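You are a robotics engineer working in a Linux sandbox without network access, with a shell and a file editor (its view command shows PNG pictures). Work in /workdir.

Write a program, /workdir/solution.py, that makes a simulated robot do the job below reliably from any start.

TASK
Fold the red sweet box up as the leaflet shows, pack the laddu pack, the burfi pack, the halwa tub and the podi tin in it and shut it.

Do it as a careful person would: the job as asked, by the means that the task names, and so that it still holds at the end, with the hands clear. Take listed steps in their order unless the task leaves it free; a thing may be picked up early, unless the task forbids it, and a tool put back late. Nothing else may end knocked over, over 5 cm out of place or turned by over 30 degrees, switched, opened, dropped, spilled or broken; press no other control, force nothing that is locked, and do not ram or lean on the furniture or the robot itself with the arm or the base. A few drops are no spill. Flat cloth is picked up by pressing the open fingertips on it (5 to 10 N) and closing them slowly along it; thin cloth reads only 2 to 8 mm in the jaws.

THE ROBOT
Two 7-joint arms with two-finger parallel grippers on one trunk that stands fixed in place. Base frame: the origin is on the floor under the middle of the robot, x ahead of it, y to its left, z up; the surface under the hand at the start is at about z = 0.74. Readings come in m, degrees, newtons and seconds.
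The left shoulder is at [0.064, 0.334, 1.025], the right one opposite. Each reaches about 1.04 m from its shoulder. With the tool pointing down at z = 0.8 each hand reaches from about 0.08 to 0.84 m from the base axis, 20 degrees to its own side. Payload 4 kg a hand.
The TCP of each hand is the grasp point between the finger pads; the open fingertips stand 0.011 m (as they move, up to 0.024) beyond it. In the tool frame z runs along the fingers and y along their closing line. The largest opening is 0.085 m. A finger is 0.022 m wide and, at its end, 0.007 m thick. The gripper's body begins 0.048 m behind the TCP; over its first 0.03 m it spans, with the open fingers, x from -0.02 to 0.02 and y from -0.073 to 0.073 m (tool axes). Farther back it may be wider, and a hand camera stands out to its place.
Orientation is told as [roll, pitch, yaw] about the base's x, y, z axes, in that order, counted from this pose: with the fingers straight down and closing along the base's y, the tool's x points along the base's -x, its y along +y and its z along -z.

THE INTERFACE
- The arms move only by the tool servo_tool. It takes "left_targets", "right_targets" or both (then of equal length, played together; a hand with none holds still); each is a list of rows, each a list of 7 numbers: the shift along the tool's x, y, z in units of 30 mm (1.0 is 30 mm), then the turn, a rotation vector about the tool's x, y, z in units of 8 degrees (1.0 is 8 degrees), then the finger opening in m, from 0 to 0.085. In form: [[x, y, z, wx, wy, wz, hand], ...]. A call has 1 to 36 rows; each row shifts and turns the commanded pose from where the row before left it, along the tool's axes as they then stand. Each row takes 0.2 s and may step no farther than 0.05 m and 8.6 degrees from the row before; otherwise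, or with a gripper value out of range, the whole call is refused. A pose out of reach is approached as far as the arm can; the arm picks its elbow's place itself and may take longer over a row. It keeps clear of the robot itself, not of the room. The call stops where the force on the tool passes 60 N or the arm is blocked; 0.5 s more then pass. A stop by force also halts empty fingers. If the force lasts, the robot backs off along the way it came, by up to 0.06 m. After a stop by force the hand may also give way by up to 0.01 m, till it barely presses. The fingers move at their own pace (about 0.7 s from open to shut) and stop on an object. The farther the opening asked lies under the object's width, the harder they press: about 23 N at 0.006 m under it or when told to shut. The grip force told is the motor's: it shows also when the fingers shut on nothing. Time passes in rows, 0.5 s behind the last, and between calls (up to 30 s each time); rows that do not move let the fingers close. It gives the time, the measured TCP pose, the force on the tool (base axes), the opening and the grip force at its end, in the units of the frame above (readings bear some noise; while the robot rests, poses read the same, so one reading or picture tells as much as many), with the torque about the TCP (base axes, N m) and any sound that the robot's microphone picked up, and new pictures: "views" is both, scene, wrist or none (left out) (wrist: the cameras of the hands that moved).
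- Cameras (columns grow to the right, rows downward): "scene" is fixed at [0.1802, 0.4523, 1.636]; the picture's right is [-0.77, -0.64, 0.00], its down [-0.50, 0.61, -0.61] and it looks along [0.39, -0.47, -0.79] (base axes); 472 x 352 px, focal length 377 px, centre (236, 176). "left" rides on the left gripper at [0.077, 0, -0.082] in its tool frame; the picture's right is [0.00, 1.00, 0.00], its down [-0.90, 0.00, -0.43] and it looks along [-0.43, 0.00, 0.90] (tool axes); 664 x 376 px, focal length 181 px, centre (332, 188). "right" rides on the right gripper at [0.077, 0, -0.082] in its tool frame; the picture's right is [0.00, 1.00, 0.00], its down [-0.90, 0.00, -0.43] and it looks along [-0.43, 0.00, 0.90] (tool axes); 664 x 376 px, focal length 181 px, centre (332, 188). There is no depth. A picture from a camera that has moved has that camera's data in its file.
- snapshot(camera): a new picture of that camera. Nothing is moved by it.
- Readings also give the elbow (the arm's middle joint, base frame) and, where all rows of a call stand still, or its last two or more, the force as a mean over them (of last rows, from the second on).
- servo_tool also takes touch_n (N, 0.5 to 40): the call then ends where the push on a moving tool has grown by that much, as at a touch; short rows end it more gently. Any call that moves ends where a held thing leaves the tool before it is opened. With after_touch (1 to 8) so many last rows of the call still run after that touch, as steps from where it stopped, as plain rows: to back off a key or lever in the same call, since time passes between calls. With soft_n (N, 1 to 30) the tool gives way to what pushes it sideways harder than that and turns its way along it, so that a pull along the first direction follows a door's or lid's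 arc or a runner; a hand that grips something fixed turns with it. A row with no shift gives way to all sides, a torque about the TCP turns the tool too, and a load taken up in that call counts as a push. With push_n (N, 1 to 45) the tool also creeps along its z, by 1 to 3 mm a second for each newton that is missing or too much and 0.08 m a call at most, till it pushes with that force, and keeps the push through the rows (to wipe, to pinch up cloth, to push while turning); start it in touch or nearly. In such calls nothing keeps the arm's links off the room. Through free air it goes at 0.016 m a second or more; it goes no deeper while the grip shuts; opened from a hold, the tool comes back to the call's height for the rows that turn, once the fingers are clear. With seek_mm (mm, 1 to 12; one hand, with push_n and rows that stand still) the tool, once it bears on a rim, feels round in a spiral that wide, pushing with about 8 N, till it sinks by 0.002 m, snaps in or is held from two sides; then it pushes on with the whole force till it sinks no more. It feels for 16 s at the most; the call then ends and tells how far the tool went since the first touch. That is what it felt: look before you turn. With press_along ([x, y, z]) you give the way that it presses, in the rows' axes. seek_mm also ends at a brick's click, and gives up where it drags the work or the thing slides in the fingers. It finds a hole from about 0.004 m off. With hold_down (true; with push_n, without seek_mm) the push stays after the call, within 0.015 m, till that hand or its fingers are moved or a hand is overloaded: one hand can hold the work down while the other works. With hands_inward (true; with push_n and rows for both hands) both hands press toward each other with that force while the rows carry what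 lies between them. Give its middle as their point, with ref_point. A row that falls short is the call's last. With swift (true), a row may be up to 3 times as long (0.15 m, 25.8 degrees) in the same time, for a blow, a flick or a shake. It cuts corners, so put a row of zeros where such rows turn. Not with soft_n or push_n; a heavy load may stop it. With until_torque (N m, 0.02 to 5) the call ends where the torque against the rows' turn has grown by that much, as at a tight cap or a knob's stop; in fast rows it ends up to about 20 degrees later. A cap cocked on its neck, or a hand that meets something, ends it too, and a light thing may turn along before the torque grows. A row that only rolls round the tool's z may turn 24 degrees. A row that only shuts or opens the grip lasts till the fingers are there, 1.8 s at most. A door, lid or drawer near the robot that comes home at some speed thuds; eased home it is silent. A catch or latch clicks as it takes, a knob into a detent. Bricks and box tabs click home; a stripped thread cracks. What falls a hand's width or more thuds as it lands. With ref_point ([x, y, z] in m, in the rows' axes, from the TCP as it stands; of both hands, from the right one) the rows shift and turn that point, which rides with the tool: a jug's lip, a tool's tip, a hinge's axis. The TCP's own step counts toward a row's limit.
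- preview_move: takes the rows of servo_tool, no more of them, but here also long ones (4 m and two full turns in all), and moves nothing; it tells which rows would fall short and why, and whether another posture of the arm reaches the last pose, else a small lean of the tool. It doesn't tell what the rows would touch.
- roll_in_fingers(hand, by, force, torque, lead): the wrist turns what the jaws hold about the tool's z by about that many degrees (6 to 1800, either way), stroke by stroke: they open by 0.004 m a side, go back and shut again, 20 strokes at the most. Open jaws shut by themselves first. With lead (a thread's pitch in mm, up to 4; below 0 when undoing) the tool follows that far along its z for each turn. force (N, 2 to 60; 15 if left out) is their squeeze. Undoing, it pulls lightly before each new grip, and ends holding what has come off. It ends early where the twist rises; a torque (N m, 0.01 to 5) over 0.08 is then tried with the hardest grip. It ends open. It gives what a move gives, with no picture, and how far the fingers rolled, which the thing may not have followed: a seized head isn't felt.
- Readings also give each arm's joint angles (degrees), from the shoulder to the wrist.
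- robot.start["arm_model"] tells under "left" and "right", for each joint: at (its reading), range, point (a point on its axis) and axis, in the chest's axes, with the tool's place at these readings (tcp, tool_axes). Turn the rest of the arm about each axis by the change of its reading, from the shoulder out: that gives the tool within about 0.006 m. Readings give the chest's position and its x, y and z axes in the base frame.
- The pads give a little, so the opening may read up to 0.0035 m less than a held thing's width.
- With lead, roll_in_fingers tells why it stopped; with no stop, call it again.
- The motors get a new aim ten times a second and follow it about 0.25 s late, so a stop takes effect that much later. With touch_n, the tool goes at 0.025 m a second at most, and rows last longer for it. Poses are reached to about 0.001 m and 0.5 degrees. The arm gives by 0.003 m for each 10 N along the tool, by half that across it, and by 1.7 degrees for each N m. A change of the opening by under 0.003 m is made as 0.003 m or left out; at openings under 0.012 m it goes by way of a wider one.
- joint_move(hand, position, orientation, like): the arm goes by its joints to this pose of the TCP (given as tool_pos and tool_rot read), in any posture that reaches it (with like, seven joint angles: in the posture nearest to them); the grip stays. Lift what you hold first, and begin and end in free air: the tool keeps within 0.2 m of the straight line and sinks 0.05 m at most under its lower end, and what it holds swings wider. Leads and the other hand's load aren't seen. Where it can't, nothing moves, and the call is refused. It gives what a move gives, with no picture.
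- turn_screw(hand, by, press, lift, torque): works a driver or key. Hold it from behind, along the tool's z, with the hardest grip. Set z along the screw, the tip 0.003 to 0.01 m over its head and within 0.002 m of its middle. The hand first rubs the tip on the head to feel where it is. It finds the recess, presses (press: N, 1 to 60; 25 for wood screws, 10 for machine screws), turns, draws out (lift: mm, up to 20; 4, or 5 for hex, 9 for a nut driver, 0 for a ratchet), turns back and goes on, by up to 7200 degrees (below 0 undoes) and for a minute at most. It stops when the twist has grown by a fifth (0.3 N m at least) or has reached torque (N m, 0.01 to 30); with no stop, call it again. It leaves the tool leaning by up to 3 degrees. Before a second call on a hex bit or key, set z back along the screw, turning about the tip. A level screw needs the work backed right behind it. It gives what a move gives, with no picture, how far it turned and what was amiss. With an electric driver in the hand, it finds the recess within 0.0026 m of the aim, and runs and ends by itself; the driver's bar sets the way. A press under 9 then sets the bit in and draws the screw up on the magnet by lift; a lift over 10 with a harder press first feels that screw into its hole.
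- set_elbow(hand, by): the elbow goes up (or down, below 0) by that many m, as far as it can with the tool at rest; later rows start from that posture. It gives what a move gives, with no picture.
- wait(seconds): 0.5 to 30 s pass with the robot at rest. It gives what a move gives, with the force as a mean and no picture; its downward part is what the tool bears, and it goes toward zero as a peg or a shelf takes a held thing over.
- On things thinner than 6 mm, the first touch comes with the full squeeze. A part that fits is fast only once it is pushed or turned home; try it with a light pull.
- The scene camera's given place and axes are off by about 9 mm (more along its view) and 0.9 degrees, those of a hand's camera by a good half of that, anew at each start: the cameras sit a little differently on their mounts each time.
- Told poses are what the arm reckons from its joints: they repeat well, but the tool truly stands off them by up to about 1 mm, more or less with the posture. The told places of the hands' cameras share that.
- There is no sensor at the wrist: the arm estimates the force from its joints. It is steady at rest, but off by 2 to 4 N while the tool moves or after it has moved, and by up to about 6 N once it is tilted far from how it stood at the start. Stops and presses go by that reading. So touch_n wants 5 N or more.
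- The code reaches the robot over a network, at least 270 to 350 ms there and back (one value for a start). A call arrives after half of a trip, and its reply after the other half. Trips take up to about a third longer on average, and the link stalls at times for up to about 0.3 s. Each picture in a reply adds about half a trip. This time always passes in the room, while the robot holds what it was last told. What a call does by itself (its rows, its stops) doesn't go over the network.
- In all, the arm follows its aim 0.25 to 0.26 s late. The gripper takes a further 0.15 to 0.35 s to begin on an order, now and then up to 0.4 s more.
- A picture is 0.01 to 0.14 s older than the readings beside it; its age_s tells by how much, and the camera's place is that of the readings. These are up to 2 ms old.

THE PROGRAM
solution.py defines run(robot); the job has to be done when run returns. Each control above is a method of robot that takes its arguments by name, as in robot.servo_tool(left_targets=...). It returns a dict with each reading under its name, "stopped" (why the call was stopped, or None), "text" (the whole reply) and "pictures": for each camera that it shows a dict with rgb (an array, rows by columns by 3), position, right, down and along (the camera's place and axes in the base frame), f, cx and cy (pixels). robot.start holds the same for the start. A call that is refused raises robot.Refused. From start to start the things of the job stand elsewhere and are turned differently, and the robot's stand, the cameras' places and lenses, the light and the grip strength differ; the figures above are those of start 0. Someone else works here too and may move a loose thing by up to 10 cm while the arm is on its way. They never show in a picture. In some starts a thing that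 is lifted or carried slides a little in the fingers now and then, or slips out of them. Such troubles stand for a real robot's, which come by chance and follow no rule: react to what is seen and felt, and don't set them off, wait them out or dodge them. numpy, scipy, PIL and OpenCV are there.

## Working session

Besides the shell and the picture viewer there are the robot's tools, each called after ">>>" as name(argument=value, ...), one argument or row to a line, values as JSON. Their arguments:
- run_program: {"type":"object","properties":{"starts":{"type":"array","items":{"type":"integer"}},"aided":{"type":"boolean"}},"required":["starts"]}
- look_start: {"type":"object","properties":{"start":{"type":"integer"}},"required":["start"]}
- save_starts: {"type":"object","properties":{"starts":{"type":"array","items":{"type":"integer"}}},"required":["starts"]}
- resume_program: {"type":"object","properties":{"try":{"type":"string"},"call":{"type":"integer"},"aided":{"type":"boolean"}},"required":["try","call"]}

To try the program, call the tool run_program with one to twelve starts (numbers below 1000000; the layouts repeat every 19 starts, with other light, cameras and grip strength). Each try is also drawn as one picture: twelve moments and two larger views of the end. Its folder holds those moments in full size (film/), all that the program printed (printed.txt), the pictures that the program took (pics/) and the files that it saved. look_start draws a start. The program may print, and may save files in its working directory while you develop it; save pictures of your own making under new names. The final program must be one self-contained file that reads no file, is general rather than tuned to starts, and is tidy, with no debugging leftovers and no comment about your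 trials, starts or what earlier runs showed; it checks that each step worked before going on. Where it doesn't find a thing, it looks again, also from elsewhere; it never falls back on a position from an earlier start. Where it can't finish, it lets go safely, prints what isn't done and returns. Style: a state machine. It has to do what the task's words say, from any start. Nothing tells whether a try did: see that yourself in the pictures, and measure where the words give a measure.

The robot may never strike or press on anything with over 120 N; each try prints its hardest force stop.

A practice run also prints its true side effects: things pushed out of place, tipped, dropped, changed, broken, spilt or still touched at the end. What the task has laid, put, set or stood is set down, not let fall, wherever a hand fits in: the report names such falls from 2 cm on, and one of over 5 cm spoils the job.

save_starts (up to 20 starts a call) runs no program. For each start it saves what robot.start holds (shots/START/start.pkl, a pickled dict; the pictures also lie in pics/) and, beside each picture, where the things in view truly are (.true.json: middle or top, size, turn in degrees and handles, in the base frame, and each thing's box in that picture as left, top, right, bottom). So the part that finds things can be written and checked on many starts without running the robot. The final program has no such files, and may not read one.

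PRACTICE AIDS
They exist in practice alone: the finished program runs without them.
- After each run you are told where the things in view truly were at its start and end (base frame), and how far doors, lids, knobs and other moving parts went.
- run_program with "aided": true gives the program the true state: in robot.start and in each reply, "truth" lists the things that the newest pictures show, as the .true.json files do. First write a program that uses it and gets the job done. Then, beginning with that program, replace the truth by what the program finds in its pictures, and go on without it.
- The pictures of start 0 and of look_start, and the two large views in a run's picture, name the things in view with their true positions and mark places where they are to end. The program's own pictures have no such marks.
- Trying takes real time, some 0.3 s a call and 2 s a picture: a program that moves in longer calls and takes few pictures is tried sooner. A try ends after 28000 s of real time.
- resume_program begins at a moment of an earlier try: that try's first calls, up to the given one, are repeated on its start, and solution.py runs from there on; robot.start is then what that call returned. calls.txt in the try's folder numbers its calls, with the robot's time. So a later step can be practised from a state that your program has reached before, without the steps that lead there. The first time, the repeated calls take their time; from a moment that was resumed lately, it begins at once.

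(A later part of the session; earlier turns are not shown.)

>>> run_program(
  starts=[4,9,11,16,12,14,17,5,6,13,2,0],
  aided=true,
)

```text
start 4: the program ran to its end; ended at 1412 s after 563 calls; force stops 0; side effects: none; picture: runs/054_start4/film.png
truly, at the start (base frame, m): red sweet box middle [0.417, 0.227, 0.741], turned -71.0 degrees; laddu pack middle [0.396, -0.13, 0.758], turned 14.0 degrees; red sweet box inside top [0.42, 0.229, 0.743], turned -71.0 degrees; burfi pack middle [0.499, -0.197, 0.758], turned 14.0 degrees; halwa tub middle [0.48, -0.109, 0.758], turned 14.0 degrees; podi tin middle [0.415, -0.218, 0.758], turned 14.0 degrees; draining board middle [0.448, -0.164, 0.744], turned 14.0 degrees; red sweet box back wall middle [0.499, 0.255, 0.741], turned to -0.0 degrees (shut 90.0, open 0.0); red sweet box lid middle [0.579, 0.283, 0.741], turned to -0.0 degrees (shut 90.0, open 0.0); red sweet box right back ear middle [0.536, 0.14, 0.741], turned to 0.0 degrees (shut 90.0, open 0.0); red sweet box left back ear middle [0.458, 0.369, 0.741], turned to 0.0 degrees (shut 90.0, open 0.0); red sweet box right outer wall middle [0.457, 0.108, 0.741], turned to -0.0 degrees (shut 90.0, open 0.0); red sweet box left outer wall middle [0.376, 0.347, 0.741], turned to -0.0 degrees (shut 90.0, open 0.0); red sweet box right lid wing middle [0.615, 0.182, 0.741], turned to 0.0 degrees (shut 90.0, open 0.0); red sweet box left lid wing middle [0.546, 0.384, 0.741], turned to 0.0 degrees (shut 90.0, open 0.0); red sweet box front wall middle [0.335, 0.2, 0.741], turned to 0.0 degrees (shut 90.0, open 0.0)
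truly, at the end (base frame, m): red sweet box inside top [0.442, 0.091, 0.743], turned -91.0 degrees; red sweet box lid middle [0.439, 0.091, 0.794], turned to 91.5 degrees (shut 90.0, open 0.0); red sweet box right wall top middle [0.437, -0.004, 0.797], turned to 89.6 degrees (shut 90.0, open 0.0); red sweet box left wall top middle [0.439, 0.187, 0.796], turned to 92.8 degrees (shut 90.0, open 0.0); red sweet box right lid wing middle [0.437, 0.004, 0.774], turned to 88.9 degrees (shut 90.0, open 0.0); red sweet box right inner wall middle [0.437, 0.0, 0.77], turned to 89.7 degrees (shut 90.0, open 0.0); red sweet box back wall middle [0.496, 0.091, 0.769], turned to 90.8 degrees (shut 90.0, open 0.0); red sweet box right outer wall middle [0.437, -0.007, 0.769], turned to 89.5 degrees (shut 90.0, open 0.0); red sweet box left lid wing middle [0.439, 0.179, 0.774], turned to 89.0 degrees (shut 90.0, open 0.0); red sweet box left outer wall middle [0.439, 0.19, 0.769], turned to 89.5 degrees (shut 90.0, open 0.0); red sweet box left inner wall middle [0.439, 0.183, 0.769], turned to 86.5 degrees (shut 90.0, open 0.0); red sweet box front wall middle [0.378, 0.092, 0.769], turned to 89.3 degrees (shut 90.0, open 0.0); red sweet box tuck flap middle [0.382, 0.092, 0.768], turned to 88.0 degrees (shut 90.0, open 0.0); draining board middle [0.448, -0.164, 0.744], turned 14.0 degrees; sweet box leaflet middle [0.846, 0.147, 0.873], turned -82.0 degrees
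truly, parts that move: red sweet box back wall turns from 90 (shut) to 0 (open) degrees: -0 at the start, -0 to 140 on the way, 90.8 at the end; red sweet box lid turns from 90 (shut) to 0 (open) degrees: -0 at the start, -46.7 to 91.5 on the way, 91.5 at the end; red sweet box right back ear turns from 90 (shut) to 0 (open) degrees: 0 at the start, -0.9 to 147.3 on the way, 89.5 at the end; red sweet box left back ear turns from 90 (shut) to 0 (open) degrees: 0 at the start, -11.1 to 147.7 on the way, 89.5 at the end; red sweet box right outer wall turns from 90 (shut) to 0 (open) degrees: -0 at the start, -0 to 93.5 on the way, 89.5 at the end; red sweet box left outer wall turns from 90 (shut) to 0 (open) degrees: -0 at the start, -0 to 90.5 on the way, 89.5 at the end; red sweet box right lid wing turns from 90 (shut) to 0 (open) degrees: 0 at the start, 0 to 151.5 on the way, 88.9 at the end; red sweet box left lid wing turns from 90 (shut) to 0 (open) degrees: 0 at the start, -1.3 to 151.2 on the way, 89 at the end
The box is folded, packed and shut.
wall 1473 s, calls 563

start 9: the program ran to its end; ended at 1546 s after 594 calls; force stops 0; side effects: none; picture: runs/054_start9/film.png
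truly, at the start (base frame, m): red sweet box middle [0.449, 0.178, 0.741], turned -102.0 degrees; laddu pack middle [0.35, -0.216, 0.758], turned 48.0 degrees; red sweet box inside top [0.453, 0.177, 0.743], turned -102.0 degrees; burfi pack middle [0.473, -0.214, 0.758], turned 48.0 degrees; halwa tub middle [0.408, -0.151, 0.758], turned 48.0 degrees; podi tin middle [0.414, -0.278, 0.758], turned 48.0 degrees; red sweet box back wall middle [0.534, 0.16, 0.741], turned to -0.0 degrees (shut 90.0, open 0.0); red sweet box left back ear middle [0.557, 0.278, 0.741], turned to 0.0 degrees (shut 90.0, open 0.0); red sweet box left outer wall middle [0.475, 0.301, 0.741], turned to -0.0 degrees (shut 90.0, open 0.0); red sweet box lid middle [0.617, 0.142, 0.741], turned to -0.0 degrees (shut 90.0, open 0.0); red sweet box left wall top middle [0.481, 0.331, 0.741], turned to 0.0 degrees (shut 90.0, open 0.0); red sweet box front wall middle [0.364, 0.195, 0.741], turned to 0.0 degrees (shut 90.0, open 0.0); red sweet box left lid wing middle [0.64, 0.247, 0.741], turned to 0.0 degrees (shut 90.0, open 0.0); red sweet box right back ear middle [0.507, 0.042, 0.741], turned to 0.0 degrees (shut 90.0, open 0.0); red sweet box left front ear middle [0.39, 0.313, 0.741], turned to -0.0 degrees (shut 90.0, open 0.0); red sweet box left inner wall middle [0.487, 0.361, 0.741], turned to 0.0 degrees (shut 90.0, open 0.0)
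truly, at the end (base frame, m): red sweet box lid middle [0.441, 0.091, 0.794], turned to 91.5 degrees (shut 90.0, open 0.0); red sweet box right wall top middle [0.44, -0.004, 0.797], turned to 89.6 degrees (shut 90.0, open 0.0); red sweet box left wall top middle [0.441, 0.187, 0.796], turned to 92.7 degrees (shut 90.0, open 0.0); red sweet box right lid wing middle [0.441, 0.004, 0.774], turned to 89.3 degrees (shut 90.0, open 0.0); red sweet box right inner wall middle [0.44, 0.0, 0.77], turned to 89.7 degrees (shut 90.0, open 0.0); red sweet box back wall middle [0.499, 0.091, 0.769], turned to 90.8 degrees (shut 90.0, open 0.0); red sweet box right outer wall middle [0.44, -0.007, 0.769], turned to 89.5 degrees (shut 90.0, open 0.0); red sweet box left lid wing middle [0.441, 0.179, 0.774], turned to 88.9 degrees (shut 90.0, open 0.0); red sweet box left outer wall middle [0.441, 0.19, 0.769], turned to 89.5 degrees (shut 90.0, open 0.0); red sweet box left inner wall middle [0.441, 0.183, 0.769], turned to 86.5 degrees (shut 90.0, open 0.0); red sweet box front wall middle [0.381, 0.092, 0.769], turned to 89.4 degrees (shut 90.0, open 0.0); red sweet box tuck flap middle [0.384, 0.092, 0.768], turned to 88.0 degrees (shut 90.0, open 0.0); draining board middle [0.411, -0.215, 0.744], turned 48.0 degrees; sweet box leaflet middle [0.858, 0.068, 0.873], turned -90.0 degrees
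truly, parts that move: red sweet box back wall turns from 90 (shut) to 0 (open) degrees: -0 at the start, -0 to 140.5 on the way, 90.8 at the end; red sweet box left back ear turns from 90 (shut) to 0 (open) degrees: 0 at the start, -12.2 to 149.2 on the way, 89.5 at the end; red sweet box left outer wall turns from 90 (shut) to 0 (open) degrees: -0 at the start, -0 to 90.5 on the way, 89.5 at the end; red sweet box lid turns from 90 (shut) to 0 (open) degrees: -0 at the start, -47.1 to 91.5 on the way, 91.5 at the end; red sweet box left wall top turns from 90 (shut) to 0 (open) degrees: 0 at the start, 0 to 94.4 on the way, 92.7 at the end; red sweet box front wall turns from 90 (shut) to 0 (open) degrees: 0 at the start, 0 to 139.2 on the way, 89.4 at the end; red sweet box left lid wing turns from 90 (shut) to 0 (open) degrees: 0 at the start, -1.5 to 149.9 on the way, 88.9 at the end; red sweet box right back ear turns from 90 (shut) to 0 (open) degrees: 0 at the start, -0.9 to 146.8 on the way, 89.5 at the end
Setback in 'move the box': the box has been moved.
The box is folded, packed and shut.
wall 1473 s, calls 594

start 11: the program ran to its end; ended at 1394 s after 534 calls; force stops 0; side effects: none; picture: runs/054_start11/film.png
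truly, at the start (base frame, m): red sweet box middle [0.343, 0.209, 0.741], turned -92.0 degrees; laddu pack middle [0.409, -0.184, 0.758], turned 101.0 degrees; red sweet box inside top [0.347, 0.209, 0.743], turned -92.0 degrees; burfi pack middle [0.481, -0.084, 0.758], turned 101.0 degrees; halwa tub middle [0.392, -0.099, 0.758], turned 101.0 degrees; podi tin middle [0.498, -0.169, 0.758], turned 101.0 degrees; draining board middle [0.445, -0.134, 0.744], turned 101.0 degrees; red sweet box lid middle [0.514, 0.203, 0.741], turned to -0.0 degrees (shut 90.0, open 0.0); red sweet box back wall middle [0.43, 0.206, 0.741], turned to -0.0 degrees (shut 90.0, open 0.0); red sweet box left lid wing middle [0.52, 0.31, 0.741], turned to 0.0 degrees (shut 90.0, open 0.0); red sweet box tuck flap middle [0.596, 0.2, 0.741], turned to -0.0 degrees (shut 90.0, open 0.0); red sweet box left back ear middle [0.433, 0.327, 0.741], turned to 0.0 degrees (shut 90.0, open 0.0); red sweet box right lid wing middle [0.512, 0.096, 0.741], turned to 0.0 degrees (shut 90.0, open 0.0); red sweet box right back ear middle [0.424, 0.085, 0.741], turned to 0.0 degrees (shut 90.0, open 0.0); red sweet box left outer wall middle [0.348, 0.335, 0.741], turned to -0.0 degrees (shut 90.0, open 0.0); red sweet box left wall top middle [0.349, 0.366, 0.741], turned to 0.0 degrees (shut 90.0, open 0.0)
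truly, at the end (base frame, m): red sweet box inside top [0.443, 0.096, 0.743], turned -90.0 degrees; red sweet box lid middle [0.44, 0.096, 0.794], turned to 91.5 degrees (shut 90.0, open 0.0); red sweet box right wall top middle [0.439, 0.001, 0.797], turned to 89.9 degrees (shut 90.0, open 0.0); red sweet box left wall top middle [0.439, 0.192, 0.796], turned to 92.4 degrees (shut 90.0, open 0.0); red sweet box right lid wing middle [0.439, 0.009, 0.774], turned to 88.9 degrees (shut 90.0, open 0.0); red sweet box right inner wall middle [0.439, 0.005, 0.769], turned to 89.4 degrees (shut 90.0, open 0.0); red sweet box back wall middle [0.497, 0.097, 0.769], turned to 90.8 degrees (shut 90.0, open 0.0); red sweet box right outer wall middle [0.439, -0.002, 0.769], turned to 89.5 degrees (shut 90.0, open 0.0); red sweet box left lid wing middle [0.439, 0.184, 0.774], turned to 89.7 degrees (shut 90.0, open 0.0); red sweet box left outer wall middle [0.439, 0.195, 0.769], turned to 89.5 degrees (shut 90.0, open 0.0); red sweet box left inner wall middle [0.439, 0.188, 0.769], turned to 86.8 degrees (shut 90.0, open 0.0); red sweet box front wall middle [0.38, 0.096, 0.769], turned to 89.4 degrees (shut 90.0, open 0.0); red sweet box tuck flap middle [0.383, 0.096, 0.768], turned to 88.0 degrees (shut 90.0, open 0.0); draining board middle [0.445, -0.134, 0.744], turned 101.0 degrees; sweet box leaflet middle [0.762, 0.103, 0.873], turned -98.0 degrees
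truly, parts that move: red sweet box lid turns from 90 (shut) to 0 (open) degrees: -0 at the start, -47.6 to 91.5 on the way, 91.5 at the end; red sweet box back wall turns from 90 (shut) to 0 (open) degrees: -0 at the start, -0 to 140.6 on the way, 90.8 at the end; red sweet box left lid wing turns from 90 (shut) to 0 (open) degrees: 0 at the start, -1.3 to 151.8 on the way, 89.7 at the end; red sweet box tuck flap turns from 90 (shut) to 0 (open) degrees: -0 at the start, -19.4 to 120.8 on the way, 88 at the end; red sweet box left back ear turns from 90 (shut) to 0 (open) degrees: 0 at the start, -12.5 to 149.9 on the way, 89.5 at the end; red sweet box right lid wing turns from 90 (shut) to 0 (open) degrees: 0 at the start, 0 to 150.7 on the way, 88.9 at the end; red sweet box right back ear turns from 90 (shut) to 0 (open) degrees: 0 at the start, -0.7 to 149.1 on the way, 89.5 at the end; red sweet box left outer wall turns from 90 (shut) to 0 (open) degrees: -0 at the start, -0 to 90.6 on the way, 89.5 at the end
The box is folded, packed and shut.
wall 1439 s, calls 534

start 16: the program ran to its end; ended at 1607 s after 594 calls; force stops 0; side effects: none; picture: runs/054_start16/film.png
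truly, at the start (base frame, m): red sweet box middle [0.524, 0.079, 0.741], turned -122.0 degrees; laddu pack middle [0.46, -0.266, 0.758], turned 106.0 degrees; red sweet box inside top [0.527, 0.077, 0.743], turned -122.0 degrees; burfi pack middle [0.524, -0.161, 0.758], turned 106.0 degrees; halwa tub middle [0.437, -0.182, 0.758], turned 106.0 degrees; podi tin middle [0.548, -0.245, 0.758], turned 106.0 degrees; red sweet box front wall middle [0.451, 0.125, 0.741], turned to 0.0 degrees (shut 90.0, open 0.0); red sweet box left outer wall middle [0.591, 0.186, 0.741], turned to -0.0 degrees (shut 90.0, open 0.0); red sweet box back wall middle [0.597, 0.033, 0.741], turned to -0.0 degrees (shut 90.0, open 0.0); red sweet box left front ear middle [0.516, 0.227, 0.741], turned to -0.0 degrees (shut 90.0, open 0.0); red sweet box left wall top middle [0.607, 0.212, 0.741], turned to 0.0 degrees (shut 90.0, open 0.0); red sweet box left back ear middle [0.66, 0.137, 0.741], turned to 0.0 degrees (shut 90.0, open 0.0); draining board middle [0.492, -0.213, 0.744], turned 106.0 degrees; red sweet box left inner wall middle [0.623, 0.238, 0.741], turned to 0.0 degrees (shut 90.0, open 0.0); red sweet box right outer wall middle [0.457, -0.028, 0.741], turned to -0.0 degrees (shut 90.0, open 0.0); red sweet box right front ear middle [0.388, 0.022, 0.741], turned to -0.0 degrees (shut 90.0, open 0.0)
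truly, at the end (base frame, m): red sweet box inside top [0.442, 0.092, 0.743], turned -90.0 degrees; red sweet box lid middle [0.439, 0.092, 0.794], turned to 91.4 degrees (shut 90.0, open 0.0); red sweet box right wall top middle [0.438, -0.003, 0.797], turned to 89.4 degrees (shut 90.0, open 0.0); red sweet box left wall top middle [0.439, 0.187, 0.796], turned to 93.5 degrees (shut 90.0, open 0.0); red sweet box right lid wing middle [0.438, 0.005, 0.774], turned to 89.4 degrees (shut 90.0, open 0.0); red sweet box right inner wall middle [0.438, 0.001, 0.77], turned to 89.8 degrees (shut 90.0, open 0.0); red sweet box back wall middle [0.497, 0.092, 0.769], turned to 90.9 degrees (shut 90.0, open 0.0); red sweet box right outer wall middle [0.438, -0.006, 0.769], turned to 89.5 degrees (shut 90.0, open 0.0); red sweet box left lid wing middle [0.439, 0.18, 0.774], turned to 88.9 degrees (shut 90.0, open 0.0); red sweet box left outer wall middle [0.439, 0.191, 0.769], turned to 89.5 degrees (shut 90.0, open 0.0); red sweet box left inner wall middle [0.439, 0.184, 0.769], turned to 85.7 degrees (shut 90.0, open 0.0); red sweet box front wall middle [0.379, 0.093, 0.769], turned to 89.4 degrees (shut 90.0, open 0.0); red sweet box tuck flap middle [0.382, 0.093, 0.768], turned to 88.1 degrees (shut 90.0, open 0.0); draining board middle [0.492, -0.213, 0.744], turned 106.0 degrees
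truly, parts that move: red sweet box front wall turns from 90 (shut) to 0 (open) degrees: 0 at the start, 0 to 137.8 on the way, 89.4 at the end; red sweet box left outer wall turns from 90 (shut) to 0 (open) degrees: -0 at the start, -0 to 90.4 on the way, 89.5 at the end; red sweet box back wall turns from 90 (shut) to 0 (open) degrees: -0 at the start, -0 to 139.2 on the way, 90.9 at the end; red sweet box left front ear turns from 90 (shut) to 0 (open) degrees: -0 at the start, -6.6 to 149.1 on the way, 89.5 at the end; red sweet box left wall top turns from 90 (shut) to 0 (open) degrees: 0 at the start, 0 to 98.5 on the way, 93.5 at the end; red sweet box left back ear turns from 90 (shut) to 0 (open) degrees: 0 at the start, -9.4 to 148.6 on the way, 89.5 at the end; red sweet box left inner wall turns from 90 (shut) to 0 (open) degrees: 0 at the start, 0 to 104.4 on the way, 85.7 at the end; red sweet box right outer wall turns from 90 (shut) to 0 (open) degrees: -0 at the start, -0 to 90.6 on the way, 89.5 at the end
The box is folded, packed and shut.
wall 1546 s, calls 594

start 12: the program ran to its end; ended at 1701 s after 687 calls; force stops 0; side effects: none; picture: runs/054_start12/film.png
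truly, at the start (base frame, m): red sweet box middle [0.425, 0.23, 0.741], turned -90.0 degrees; laddu pack middle [0.313, -0.153, 0.758], turned 95.0 degrees; red sweet box inside top [0.429, 0.23, 0.743], turned -90.0 degrees; burfi pack middle [0.396, -0.062, 0.758], turned 95.0 degrees; halwa tub middle [0.306, -0.067, 0.758], turned 95.0 degrees; podi tin middle [0.403, -0.149, 0.758], turned 95.0 degrees; red sweet box back wall middle [0.511, 0.23, 0.741], turned to -0.0 degrees (shut 90.0, open 0.0); red sweet box left back ear middle [0.509, 0.351, 0.741], turned to 0.0 degrees (shut 90.0, open 0.0); red sweet box left outer wall middle [0.424, 0.356, 0.741], turned to -0.0 degrees (shut 90.0, open 0.0); red sweet box left wall top middle [0.424, 0.386, 0.741], turned to 0.0 degrees (shut 90.0, open 0.0); red sweet box front wall middle [0.338, 0.229, 0.741], turned to 0.0 degrees (shut 90.0, open 0.0); red sweet box lid middle [0.596, 0.23, 0.741], turned to -0.0 degrees (shut 90.0, open 0.0); red sweet box left lid wing middle [0.597, 0.337, 0.741], turned to 0.0 degrees (shut 90.0, open 0.0); red sweet box left inner wall middle [0.424, 0.417, 0.741], turned to 0.0 degrees (shut 90.0, open 0.0); red sweet box left front ear middle [0.339, 0.35, 0.741], turned to -0.0 degrees (shut 90.0, open 0.0); red sweet box right back ear middle [0.51, 0.109, 0.741], turned to 0.0 degrees (shut 90.0, open 0.0)
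truly, at the end (base frame, m): red sweet box middle [0.435, 0.113, 0.741], turned -90.0 degrees; laddu pack middle [0.402, 0.146, 0.753], turned -94.0 degrees; burfi pack middle [0.398, 0.081, 0.753], turned 89.0 degrees; red sweet box tuck flap middle [0.395, 0.113, 0.863], turned to 85.0 degrees (shut 90.0, open 0.0); red sweet box lid middle [0.454, 0.113, 0.838], turned to 43.9 degrees (shut 90.0, open 0.0); red sweet box right lid wing middle [0.438, 0.026, 0.825], turned to 88.8 degrees (shut 90.0, open 0.0); red sweet box left lid wing middle [0.438, 0.201, 0.825], turned to 88.6 degrees (shut 90.0, open 0.0); red sweet box right wall top middle [0.435, 0.018, 0.797], turned to 88.1 degrees (shut 90.0, open 0.0); red sweet box left inner wall middle [0.435, 0.231, 0.792], turned to 63.6 degrees (shut 90.0, open 0.0); red sweet box left wall top middle [0.435, 0.256, 0.777], turned to 55.2 degrees (shut 90.0, open 0.0); red sweet box right inner wall middle [0.435, 0.022, 0.77], turned to 91.2 degrees (shut 90.0, open 0.0); red sweet box right outer wall middle [0.435, 0.014, 0.769], turned to 89.5 degrees (shut 90.0, open 0.0); red sweet box front wall middle [0.376, 0.113, 0.769], turned to 89.4 degrees (shut 90.0, open 0.0); red sweet box left front ear middle [0.402, 0.209, 0.768], turned to 87.2 degrees (shut 90.0, open 0.0); red sweet box left outer wall middle [0.435, 0.234, 0.758], turned to 36.0 degrees (shut 90.0, open 0.0); draining board middle [0.354, -0.108, 0.744], turned 95.0 degrees
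truly, parts that move: red sweet box back wall turns from 90 (shut) to 0 (open) degrees: -0 at the start, -0 to 141.5 on the way, 90.5 at the end; red sweet box left back ear turns from 90 (shut) to 0 (open) degrees: 0 at the start, -14.3 to 147.7 on the way, 86.7 at the end; red sweet box left outer wall turns from 90 (shut) to 0 (open) degrees: -0 at the start, -0 to 90.4 on the way, 36 at the end; red sweet box left wall top turns from 90 (shut) to 0 (open) degrees: 0 at the start, 0 to 97 on the way, 55.2 at the end; red sweet box front wall turns from 90 (shut) to 0 (open) degrees: 0 at the start, 0 to 138.4 on the way, 89.4 at the end; red sweet box lid turns from 90 (shut) to 0 (open) degrees: -0 at the start, -48.7 to 81.9 on the way, 43.9 at the end; red sweet box left lid wing turns from 90 (shut) to 0 (open) degrees: 0 at the start, -1.5 to 150.8 on the way, 88.6 at the end; red sweet box left inner wall turns from 90 (shut) to 0 (open) degrees: 0 at the start, 0 to 106.8 on the way, 63.6 at the end
Setback in 'pack the podi tin': the right hand was stopped: stopped in row 14 (right hand): the held thing left the tool; the commanded pose is now the measured one.
Setback in 'shut the lid': the lid is caught on its way.
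Setback in 'shut the lid': the lid is caught on its way.
Setback in 'shut the lid': the box has been moved.
Setback in 'shut the lid': the box has been moved.
Setback in 'shut the lid': the box has been moved.
Setback in 'shut the lid': the box has been moved.
Giving up: could not shut the lid. Not done: shut the lid.
wall 1611 s, calls 687

start 14: the program ran to its end; ended at 1471 s after 565 calls; force stops 0; side effects: none; picture: runs/054_start14/film.png
truly, at the start (base frame, m): red sweet box middle [0.362, 0.194, 0.741], turned -117.0 degrees; laddu pack middle [0.352, -0.06, 0.758], turned -75.0 degrees; red sweet box inside top [0.366, 0.192, 0.743], turned -117.0 degrees; burfi pack middle [0.287, -0.165, 0.758], turned -75.0 degrees; halwa tub middle [0.375, -0.144, 0.758], turned -75.0 degrees; podi tin middle [0.264, -0.081, 0.758], turned -75.0 degrees; red sweet box left back ear middle [0.493, 0.263, 0.741], turned to 0.0 degrees (shut 90.0, open 0.0); red sweet box left outer wall middle [0.42, 0.306, 0.741], turned to -0.0 degrees (shut 90.0, open 0.0); red sweet box left wall top middle [0.434, 0.333, 0.741], turned to 0.0 degrees (shut 90.0, open 0.0); red sweet box left inner wall middle [0.447, 0.36, 0.741], turned to 0.0 degrees (shut 90.0, open 0.0); red sweet box left lid wing middle [0.565, 0.21, 0.741], turned to 0.0 degrees (shut 90.0, open 0.0); red sweet box back wall middle [0.439, 0.154, 0.741], turned to -0.0 degrees (shut 90.0, open 0.0); sweet box leaflet middle [0.738, 0.314, 0.873], turned -75.0 degrees; red sweet box left front ear middle [0.341, 0.34, 0.741], turned to -0.0 degrees (shut 90.0, open 0.0); red sweet box lid middle [0.515, 0.116, 0.741], turned to -0.0 degrees (shut 90.0, open 0.0); red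 sweet box right lid wing middle [0.467, 0.02, 0.741], turned to 0.0 degrees (shut 90.0, open 0.0)
truly, at the end (base frame, m): red sweet box inside top [0.443, 0.123, 0.743], turned -90.0 degrees; red sweet box lid middle [0.44, 0.123, 0.794], turned to 91.5 degrees (shut 90.0, open 0.0); red sweet box right wall top middle [0.439, 0.027, 0.797], turned to 89.1 degrees (shut 90.0, open 0.0); red sweet box left wall top middle [0.44, 0.218, 0.797], turned to 85.0 degrees (shut 90.0, open 0.0); red sweet box right lid wing middle [0.439, 0.036, 0.774], turned to 89.8 degrees (shut 90.0, open 0.0); red sweet box right inner wall middle [0.439, 0.031, 0.77], turned to 90.1 degrees (shut 90.0, open 0.0); red sweet box back wall middle [0.498, 0.122, 0.769], turned to 90.9 degrees (shut 90.0, open 0.0); red sweet box right outer wall middle [0.439, 0.024, 0.769], turned to 89.5 degrees (shut 90.0, open 0.0); red sweet box left lid wing middle [0.44, 0.21, 0.774], turned to 88.9 degrees (shut 90.0, open 0.0); red sweet box left outer wall middle [0.44, 0.221, 0.769], turned to 89.5 degrees (shut 90.0, open 0.0); red sweet box left inner wall middle [0.44, 0.214, 0.77], turned to 94.2 degrees (shut 90.0, open 0.0); red sweet box front wall middle [0.38, 0.123, 0.769], turned to 89.4 degrees (shut 90.0, open 0.0); red sweet box tuck flap middle [0.383, 0.123, 0.768], turned to 88.0 degrees (shut 90.0, open 0.0); sweet box leaflet middle [0.738, 0.314, 0.873], turned -75.0 degrees; draining board middle [0.32, -0.113, 0.744], turned -75.0 degrees
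truly, parts that move: red sweet box left back ear turns from 90 (shut) to 0 (open) degrees: 0 at the start, -12.9 to 149 on the way, 89.5 at the end; red sweet box left outer wall turns from 90 (shut) to 0 (open) degrees: -0 at the start, -0 to 90.5 on the way, 89.5 at the end; red sweet box left wall top turns from 90 (shut) to 0 (open) degrees: 0 at the start, 0 to 99 on the way, 85 at the end; red sweet box left inner wall turns from 90 (shut) to 0 (open) degrees: 0 at the start, 0 to 108.9 on the way, 94.2 at the end; red sweet box left lid wing turns from 90 (shut) to 0 (open) degrees: 0 at the start, -1.6 to 151.5 on the way, 88.9 at the end; red sweet box back wall turns from 90 (shut) to 0 (open) degrees: -0 at the start, -0 to 140.8 on the way, 90.9 at the end; red sweet box left front ear turns from 90 (shut) to 0 (open) degrees: -0 at the start, -9.3 to 148.1 on the way, 89.5 at the end; red sweet box lid turns from 90 (shut) to 0 (open) degrees: -0 at the start, -48.6 to 91.5 on the way, 91.5 at the end
The box is folded, packed and shut.
wall 1445 s, calls 565

start 17: the program ran to its end; ended at 1526 s after 567 calls; force stops 0; side effects: none; picture: runs/054_start17/film.png
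truly, at the start (base frame, m): red sweet box middle [0.485, 0.288, 0.741], turned -163.0 degrees; laddu pack middle [0.382, -0.116, 0.758], turned 42.0 degrees; red sweet box inside top [0.487, 0.284, 0.743], turned -163.0 degrees; burfi pack middle [0.505, -0.127, 0.758], turned 42.0 degrees; halwa tub middle [0.447, -0.058, 0.758], turned 42.0 degrees; podi tin middle [0.44, -0.185, 0.758], turned 42.0 degrees; red sweet box back wall middle [0.511, 0.205, 0.741], turned to -0.0 degrees (shut 90.0, open 0.0); red sweet box right back ear middle [0.395, 0.171, 0.741], turned to 0.0 degrees (shut 90.0, open 0.0); red sweet box lid middle [0.536, 0.124, 0.741], turned to -0.0 degrees (shut 90.0, open 0.0); red sweet box right outer wall middle [0.365, 0.251, 0.741], turned to -0.0 degrees (shut 90.0, open 0.0); red sweet box left back ear middle [0.626, 0.242, 0.741], turned to 0.0 degrees (shut 90.0, open 0.0); red sweet box front wall middle [0.46, 0.37, 0.741], turned to 0.0 degrees (shut 90.0, open 0.0); red sweet box left outer wall middle [0.606, 0.325, 0.741], turned to -0.0 degrees (shut 90.0, open 0.0); red sweet box right wall top middle [0.336, 0.242, 0.741], turned to 0.0 degrees (shut 90.0, open 0.0); red sweet box right lid wing middle [0.434, 0.091, 0.741], turned to 0.0 degrees (shut 90.0, open 0.0); red sweet box left lid wing middle [0.639, 0.154, 0.741], turned to 0.0 degrees (shut 90.0, open 0.0)
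truly, at the end (base frame, m): red sweet box inside top [0.44, 0.129, 0.743], turned -90.0 degrees; red sweet box lid middle [0.437, 0.129, 0.794], turned to 91.4 degrees (shut 90.0, open 0.0); red sweet box right wall top middle [0.436, 0.033, 0.797], turned to 89.4 degrees (shut 90.0, open 0.0); red sweet box left wall top middle [0.437, 0.224, 0.796], turned to 92.5 degrees (shut 90.0, open 0.0); red sweet box right lid wing middle [0.436, 0.041, 0.774], turned to 88.9 degrees (shut 90.0, open 0.0); red sweet box right inner wall middle [0.436, 0.037, 0.77], turned to 89.8 degrees (shut 90.0, open 0.0); red sweet box back wall middle [0.495, 0.128, 0.769], turned to 90.9 degrees (shut 90.0, open 0.0); red sweet box right outer wall middle [0.436, 0.03, 0.769], turned to 89.5 degrees (shut 90.0, open 0.0); red sweet box left lid wing middle [0.437, 0.216, 0.774], turned to 89.1 degrees (shut 90.0, open 0.0); red sweet box left outer wall middle [0.437, 0.227, 0.769], turned to 89.5 degrees (shut 90.0, open 0.0); red sweet box left inner wall middle [0.437, 0.22, 0.769], turned to 86.7 degrees (shut 90.0, open 0.0); red sweet box front wall middle [0.377, 0.129, 0.769], turned to 89.3 degrees (shut 90.0, open 0.0); red sweet box tuck flap middle [0.38, 0.129, 0.768], turned to 88.1 degrees (shut 90.0, open 0.0); draining board middle [0.444, -0.122, 0.744], turned 42.0 degrees; sweet box leaflet middle [0.848, 0.308, 0.873], turned -82.0 degrees
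truly, parts that move: red sweet box back wall turns from 90 (shut) to 0 (open) degrees: -0 at the start, -0 to 139.8 on the way, 90.9 at the end; red sweet box right back ear turns from 90 (shut) to 0 (open) degrees: 0 at the start, -10.8 to 147.1 on the way, 89.5 at the end; red sweet box lid turns from 90 (shut) to 0 (open) degrees: -0 at the start, -47.2 to 91.5 on the way, 91.4 at the end; red sweet box right outer wall turns from 90 (shut) to 0 (open) degrees: -0 at the start, -0 to 91.3 on the way, 89.5 at the end; red sweet box left back ear turns from 90 (shut) to 0 (open) degrees: 0 at the start, -10.8 to 148.3 on the way, 89.5 at the end; red sweet box front wall turns from 90 (shut) to 0 (open) degrees: 0 at the start, 0 to 138.2 on the way, 89.3 at the end; red sweet box left outer wall turns from 90 (shut) to 0 (open) degrees: -0 at the start, -0 to 90.5 on the way, 89.5 at the end; red sweet box right wall top turns from 90 (shut) to 0 (open) degrees: 0 at the start, 0 to 94.1 on the way, 89.4 at the end
The box is folded, packed and shut.
wall 1541 s, calls 567

start 5: the program ran to its end; ended at 1638 s after 595 calls; force stops 0; side effects: none; picture: runs/054_start5/film.png
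truly, at the start (base frame, m): red sweet box middle [0.505, 0.222, 0.741], turned -113.0 degrees; laddu pack middle [0.573, -0.06, 0.758], turned -12.0 degrees; red sweet box inside top [0.509, 0.221, 0.743], turned -113.0 degrees; burfi pack middle [0.637, -0.165, 0.758], turned -12.0 degrees; halwa tub middle [0.659, -0.078, 0.758], turned -12.0 degrees; podi tin middle [0.552, -0.147, 0.758], turned -12.0 degrees; draining board middle [0.605, -0.112, 0.744], turned -12.0 degrees; red sweet box back wall middle [0.585, 0.188, 0.741], turned to -0.0 degrees (shut 90.0, open 0.0); red sweet box front wall middle [0.426, 0.256, 0.741], turned to 0.0 degrees (shut 90.0, open 0.0); red sweet box right outer wall middle [0.455, 0.107, 0.741], turned to -0.0 degrees (shut 90.0, open 0.0); red sweet box right back ear middle [0.536, 0.078, 0.741], turned to 0.0 degrees (shut 90.0, open 0.0); red sweet box right wall top middle [0.443, 0.078, 0.741], turned to 0.0 degrees (shut 90.0, open 0.0); red sweet box right front ear middle [0.379, 0.145, 0.741], turned to -0.0 degrees (shut 90.0, open 0.0); red sweet box left outer wall middle [0.554, 0.338, 0.741], turned to -0.0 degrees (shut 90.0, open 0.0); red sweet box lid middle [0.663, 0.155, 0.741], turned to -0.0 degrees (shut 90.0, open 0.0); red sweet box left back ear middle [0.631, 0.3, 0.741], turned to 0.0 degrees (shut 90.0, open 0.0)
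truly, at the end (base frame, m): red sweet box inside top [0.441, 0.119, 0.743], turned -90.0 degrees; red sweet box lid middle [0.438, 0.119, 0.794], turned to 91.5 degrees (shut 90.0, open 0.0); red sweet box right wall top middle [0.436, 0.024, 0.797], turned to 87.9 degrees (shut 90.0, open 0.0); red sweet box left wall top middle [0.438, 0.214, 0.796], turned to 93.6 degrees (shut 90.0, open 0.0); red sweet box right lid wing middle [0.437, 0.031, 0.774], turned to 88.9 degrees (shut 90.0, open 0.0); red sweet box right inner wall middle [0.436, 0.027, 0.77], turned to 91.3 degrees (shut 90.0, open 0.0); red sweet box back wall middle [0.496, 0.118, 0.769], turned to 90.8 degrees (shut 90.0, open 0.0); red sweet box right outer wall middle [0.436, 0.02, 0.769], turned to 89.5 degrees (shut 90.0, open 0.0); red sweet box left lid wing middle [0.438, 0.206, 0.774], turned to 88.9 degrees (shut 90.0, open 0.0); red sweet box left outer wall middle [0.438, 0.217, 0.769], turned to 89.5 degrees (shut 90.0, open 0.0); red sweet box left inner wall middle [0.438, 0.21, 0.769], turned to 85.6 degrees (shut 90.0, open 0.0); red sweet box front wall middle [0.378, 0.119, 0.769], turned to 89.4 degrees (shut 90.0, open 0.0); red sweet box tuck flap middle [0.381, 0.119, 0.768], turned to 88.0 degrees (shut 90.0, open 0.0); draining board middle [0.605, -0.112, 0.744], turned -12.0 degrees
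truly, parts that move: red sweet box back wall turns from 90 (shut) to 0 (open) degrees: -0 at the start, -0 to 140.3 on the way, 90.8 at the end; red sweet box front wall turns from 90 (shut) to 0 (open) degrees: 0 at the start, 0 to 138.1 on the way, 89.4 at the end; red sweet box right outer wall turns from 90 (shut) to 0 (open) degrees: -0 at the start, -0 to 93 on the way, 89.5 at the end; red sweet box right back ear turns from 90 (shut) to 0 (open) degrees: 0 at the start, -0.9 to 148.4 on the way, 89.5 at the end; red sweet box right wall top turns from 90 (shut) to 0 (open) degrees: 0 at the start, 0 to 94.2 on the way, 87.9 at the end; red sweet box right front ear turns from 90 (shut) to 0 (open) degrees: -0 at the start, -7.2 to 148.8 on the way, 89.5 at the end; red sweet box left outer wall turns from 90 (shut) to 0 (open) degrees: -0 at the start, -0 to 90.3 on the way, 89.5 at the end; red sweet box lid turns from 90 (shut) to 0 (open) degrees: -0 at the start, -47.3 to 91.5 on the way, 91.5 at the end
The box is folded, packed and shut.
wall 1649 s, calls 595

start 6: the program ran to its end; ended at 2413 s after 667 calls; force stops 0; side effects: none; picture: runs/054_start6/film.png
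truly, at the start (base frame, m): red sweet box middle [0.517, 0.152, 0.741], turned 23.0 degrees; laddu pack middle [0.582, -0.296, 0.758], turned 135.0 degrees; red sweet box inside top [0.515, 0.156, 0.743], turned 23.0 degrees; burfi pack middle [0.587, -0.173, 0.758], turned 135.0 degrees; halwa tub middle [0.52, -0.234, 0.758], turned 135.0 degrees; podi tin middle [0.648, -0.235, 0.758], turned 135.0 degrees; draining board middle [0.584, -0.235, 0.744], turned 135.0 degrees; red sweet box front wall middle [0.551, 0.073, 0.741], turned to 0.0 degrees (shut 90.0, open 0.0); red sweet box back wall middle [0.483, 0.232, 0.741], turned to -0.0 degrees (shut 90.0, open 0.0); red sweet box right outer wall middle [0.633, 0.202, 0.741], turned to -0.0 degrees (shut 90.0, open 0.0); red sweet box left outer wall middle [0.401, 0.102, 0.741], turned to -0.0 degrees (shut 90.0, open 0.0); red sweet box right front ear middle [0.662, 0.122, 0.741], turned to -0.0 degrees (shut 90.0, open 0.0); red sweet box left front ear middle [0.44, 0.026, 0.741], turned to -0.0 degrees (shut 90.0, open 0.0); red sweet box right back ear middle [0.594, 0.278, 0.741], turned to 0.0 degrees (shut 90.0, open 0.0); red sweet box right wall top middle [0.661, 0.214, 0.741], turned to 0.0 degrees (shut 90.0, open 0.0); red sweet box left back ear middle [0.372, 0.183, 0.741], turned to 0.0 degrees (shut 90.0, open 0.0)
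truly, at the end (base frame, m): red sweet box middle [0.46, 0.152, 0.742], turned -82.0 degrees; laddu pack middle [0.582, -0.296, 0.758], turned 135.0 degrees; red sweet box inside top [0.464, 0.152, 0.743], turned -82.0 degrees; burfi pack middle [0.587, -0.173, 0.758], turned 135.0 degrees; halwa tub middle [0.52, -0.234, 0.758], turned 135.0 degrees; podi tin middle [0.648, -0.235, 0.758], turned 135.0 degrees; red sweet box tuck flap middle [0.6, 0.172, 0.916], turned to -4.7 degrees (shut 90.0, open 0.0); red sweet box left lid wing middle [0.546, 0.272, 0.846], turned to 0.0 degrees (shut 90.0, open 0.0); red sweet box lid middle [0.561, 0.166, 0.845], turned to -10.8 degrees (shut 90.0, open 0.0); red sweet box right lid wing middle [0.577, 0.06, 0.846], turned to 0.0 degrees (shut 90.0, open 0.0); red sweet box back wall middle [0.527, 0.161, 0.768], turned to 73.2 degrees (shut 90.0, open 0.0); red sweet box left back ear middle [0.509, 0.281, 0.766], turned to -0.8 degrees (shut 90.0, open 0.0); red sweet box right back ear middle [0.544, 0.042, 0.766], turned to -0.8 degrees (shut 90.0, open 0.0); red sweet box left wall top middle [0.438, 0.307, 0.742], turned to -0.0 degrees (shut 90.0, open 0.0); red sweet box left inner wall middle [0.433, 0.337, 0.742], turned to -0.0 degrees (shut 90.0, open 0.0); red sweet box left outer wall middle [0.442, 0.276, 0.742], turned to 0.0 degrees (shut 90.0, open 0.0)
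truly, parts that move: red sweet box front wall turns from 90 (shut) to 0 (open) degrees: 0 at the start, 0 to 56.7 on the way, 29.7 at the end; red sweet box back wall turns from 90 (shut) to 0 (open) degrees: -0 at the start, -0 to 139.6 on the way, 73.2 at the end; red sweet box right outer wall turns from 90 (shut) to 0 (open) degrees: -0 at the start, -0 to 5.3 on the way, 0 at the end; red sweet box left outer wall turns from 90 (shut) to 0 (open) degrees: -0 at the start, -0 to 5.2 on the way, 0 at the end; red sweet box right front ear turns from 90 (shut) to 0 (open) degrees: -0 at the start, -1.2 to -0 on the way, 0 at the end; red sweet box left front ear turns from 90 (shut) to 0 (open) degrees: -0 at the start, -1.2 to 0.8 on the way, 0.7 at the end; red sweet box right back ear turns from 90 (shut) to 0 (open) degrees: 0 at the start, -10.3 to 0.1 on the way, -0.8 at the end; red sweet box right wall top turns from 90 (shut) to 0 (open) degrees: 0 at the start, -0.1 to 0.2 on the way, -0.1 at the end
Setback in 'move the box': the box has been moved.
Setback in 'move the box': the box has been moved.
Setback in 'move the box': the box has been moved.
Setback in 'move the box': the box has been moved.
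Setback in 'move the box': the box has been moved.
Setback in 'move the box': the box has been moved.
Setback in 'move the box': the box has been moved.
Setback in 'move the box': the box has been moved.
Setback in 'move the box': the box has been moved.
Setback in 'move the box': the box has been moved.
Setback in 'move the box': the box has been moved.
Setback in 'move the box': the box has been moved.
Setback in 'move the box': the box has been moved.
Setback in 'move the box': the box has been moved.
Setback in 'move the box': the box has been moved.
Setback in 'move the box': the box has been moved.
Setback in 'move the box': the box has been moved.
Setback in 'move the box': the box has been moved.
Setback in 'move the box': the box has been moved.
Setback in 'move the box': the box has been moved.
Setback in 'move the box': the box has been moved.
Setback in 'move the box': the box has been moved.
Setback in 'move the box': the box has been moved.
Setback in 'move the box': the box has been moved.
Setback in 'move the box': the box has been moved.
Setback in 'move the box': the box has been moved.
Setback in 'move the box': the box has been moved.
Setback in 'move the box': the box has been moved.
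Setback in 'move the box': the box has been moved.
Setback in 'move the box': the box has been moved.
Setback in 'move the box': the box has been moved.
Setback in 'move the box': the box has been moved.
Setback in 'move the box': the box has been moved.
Setback in 'move the box': the box has been moved.
Giving up: could not move the box. Not done: stand the front wall up, fold the right ears in, fold the left ears in, roll the right wall over and latch it, roll the left 
wall 1823 s, calls 667

start 13: the program ran to its end; ended at 1635 s after 616 calls; force stops 0; side effects: none; picture: runs/054_start13/film.png
truly, at the start (base frame, m): red sweet box middle [0.495, 0.112, 0.741], turned -63.0 degrees; laddu pack middle [0.57, -0.191, 0.758], turned 33.0 degrees; red sweet box inside top [0.499, 0.114, 0.743], turned -63.0 degrees; burfi pack middle [0.689, -0.22, 0.758], turned 33.0 degrees; halwa tub middle [0.642, -0.143, 0.758], turned 33.0 degrees; podi tin middle [0.616, -0.268, 0.758], turned 33.0 degrees; red sweet box back wall middle [0.572, 0.152, 0.741], turned to -0.0 degrees (shut 90.0, open 0.0); red sweet box left back ear middle [0.516, 0.259, 0.741], turned to 0.0 degrees (shut 90.0, open 0.0); red sweet box left outer wall middle [0.438, 0.225, 0.741], turned to -0.0 degrees (shut 90.0, open 0.0); red sweet box front wall middle [0.418, 0.073, 0.741], turned to 0.0 degrees (shut 90.0, open 0.0); red sweet box lid middle [0.648, 0.19, 0.741], turned to -0.0 degrees (shut 90.0, open 0.0); red sweet box right back ear middle [0.626, 0.043, 0.741], turned to 0.0 degrees (shut 90.0, open 0.0); red sweet box right outer wall middle [0.552, 0.0, 0.741], turned to -0.0 degrees (shut 90.0, open 0.0); red sweet box left wall top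 middle [0.424, 0.252, 0.741], turned to 0.0 degrees (shut 90.0, open 0.0); red sweet box left lid wing middle [0.6, 0.286, 0.741], turned to 0.0 degrees (shut 90.0, open 0.0); red sweet box left front ear middle [0.364, 0.181, 0.741], turned to -0.0 degrees (shut 90.0, open 0.0)
truly, at the end (base frame, m): red sweet box inside top [0.443, 0.092, 0.743], turned -90.0 degrees; red sweet box lid middle [0.44, 0.092, 0.794], turned to 91.5 degrees (shut 90.0, open 0.0); red sweet box right wall top middle [0.439, -0.004, 0.797], turned to 89.7 degrees (shut 90.0, open 0.0); red sweet box left wall top middle [0.44, 0.187, 0.796], turned to 92.7 degrees (shut 90.0, open 0.0); red sweet box right inner wall middle [0.439, 0.0, 0.77], turned to 89.6 degrees (shut 90.0, open 0.0); red sweet box back wall middle [0.498, 0.091, 0.769], turned to 90.8 degrees (shut 90.0, open 0.0); red sweet box right outer wall middle [0.439, -0.007, 0.769], turned to 89.5 degrees (shut 90.0, open 0.0); red sweet box left lid wing middle [0.44, 0.179, 0.774], turned to 88.9 degrees (shut 90.0, open 0.0); red sweet box left outer wall middle [0.44, 0.19, 0.769], turned to 89.5 degrees (shut 90.0, open 0.0); red sweet box left inner wall middle [0.44, 0.183, 0.769], turned to 86.6 degrees (shut 90.0, open 0.0); red sweet box front wall middle [0.38, 0.092, 0.769], turned to 89.4 degrees (shut 90.0, open 0.0); red sweet box tuck flap middle [0.383, 0.092, 0.768], turned to 88.0 degrees (shut 90.0, open 0.0); draining board middle [0.629, -0.206, 0.744], turned 33.0 degrees
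truly, parts that move: red sweet box back wall turns from 90 (shut) to 0 (open) degrees: -0 at the start, -0 to 139.6 on the way, 90.8 at the end; red sweet box left back ear turns from 90 (shut) to 0 (open) degrees: 0 at the start, -10.3 to 147.3 on the way, 89.5 at the end; red sweet box left outer wall turns from 90 (shut) to 0 (open) degrees: -0 at the start, -0 to 90.5 on the way, 89.5 at the end; red sweet box front wall turns from 90 (shut) to 0 (open) degrees: 0 at the start, 0 to 137.1 on the way, 89.4 at the end; red sweet box lid turns from 90 (shut) to 0 (open) degrees: -0 at the start, -46.4 to 91.5 on the way, 91.5 at the end; red sweet box right back ear turns from 90 (shut) to 0 (open) degrees: 0 at the start, -1 to 146.3 on the way, 89.5 at the end; red sweet box right outer wall turns from 90 (shut) to 0 (open) degrees: -0 at the start, -0 to 90.5 on the way, 89.5 at the end; red sweet box left wall top turns from 90 (shut) to 0 (open) degrees: 0 at the start, 0 to 94.2 on the way, 92.7 at the end
Setback in 'pack the laddu pack': the laddu pack is not between the fingers.
Setback in 'pack the laddu pack': the laddu pack is not between the fingers.
The box is folded, packed and shut.
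wall 1596 s, calls 616

start 2: the program ran to its end; ended at 1406 s after 576 calls; force stops 0; side effects: none; picture: runs/054_start2/film.png
truly, at the start (base frame, m): red sweet box middle [0.377, 0.075, 0.741], turned -94.0 degrees; laddu pack middle [0.416, -0.222, 0.758], turned -52.0 degrees; red sweet box inside top [0.381, 0.075, 0.743], turned -94.0 degrees; burfi pack middle [0.397, -0.344, 0.758], turned -52.0 degrees; halwa tub middle [0.47, -0.29, 0.758], turned -52.0 degrees; podi tin middle [0.343, -0.275, 0.758], turned -52.0 degrees; red sweet box right outer wall middle [0.369, -0.051, 0.741], turned to -0.0 degrees (shut 90.0, open 0.0); red sweet box right wall top middle [0.367, -0.081, 0.741], turned to 0.0 degrees (shut 90.0, open 0.0); red sweet box right back ear middle [0.454, -0.051, 0.741], turned to 0.0 degrees (shut 90.0, open 0.0); red sweet box right front ear middle [0.284, -0.04, 0.741], turned to -0.0 degrees (shut 90.0, open 0.0); red sweet box back wall middle [0.463, 0.07, 0.741], turned to -0.0 degrees (shut 90.0, open 0.0); red sweet box right inner wall middle [0.365, -0.112, 0.741], turned to 0.0 degrees (shut 90.0, open 0.0); red sweet box front wall middle [0.291, 0.081, 0.741], turned to 0.0 degrees (shut 90.0, open 0.0); draining board middle [0.406, -0.283, 0.744], turned -52.0 degrees; red sweet box right lid wing middle [0.543, -0.043, 0.741], turned to 0.0 degrees (shut 90.0, open 0.0); red sweet box lid middle [0.548, 0.064, 0.741], turned to -0.0 degrees (shut 90.0, open 0.0)
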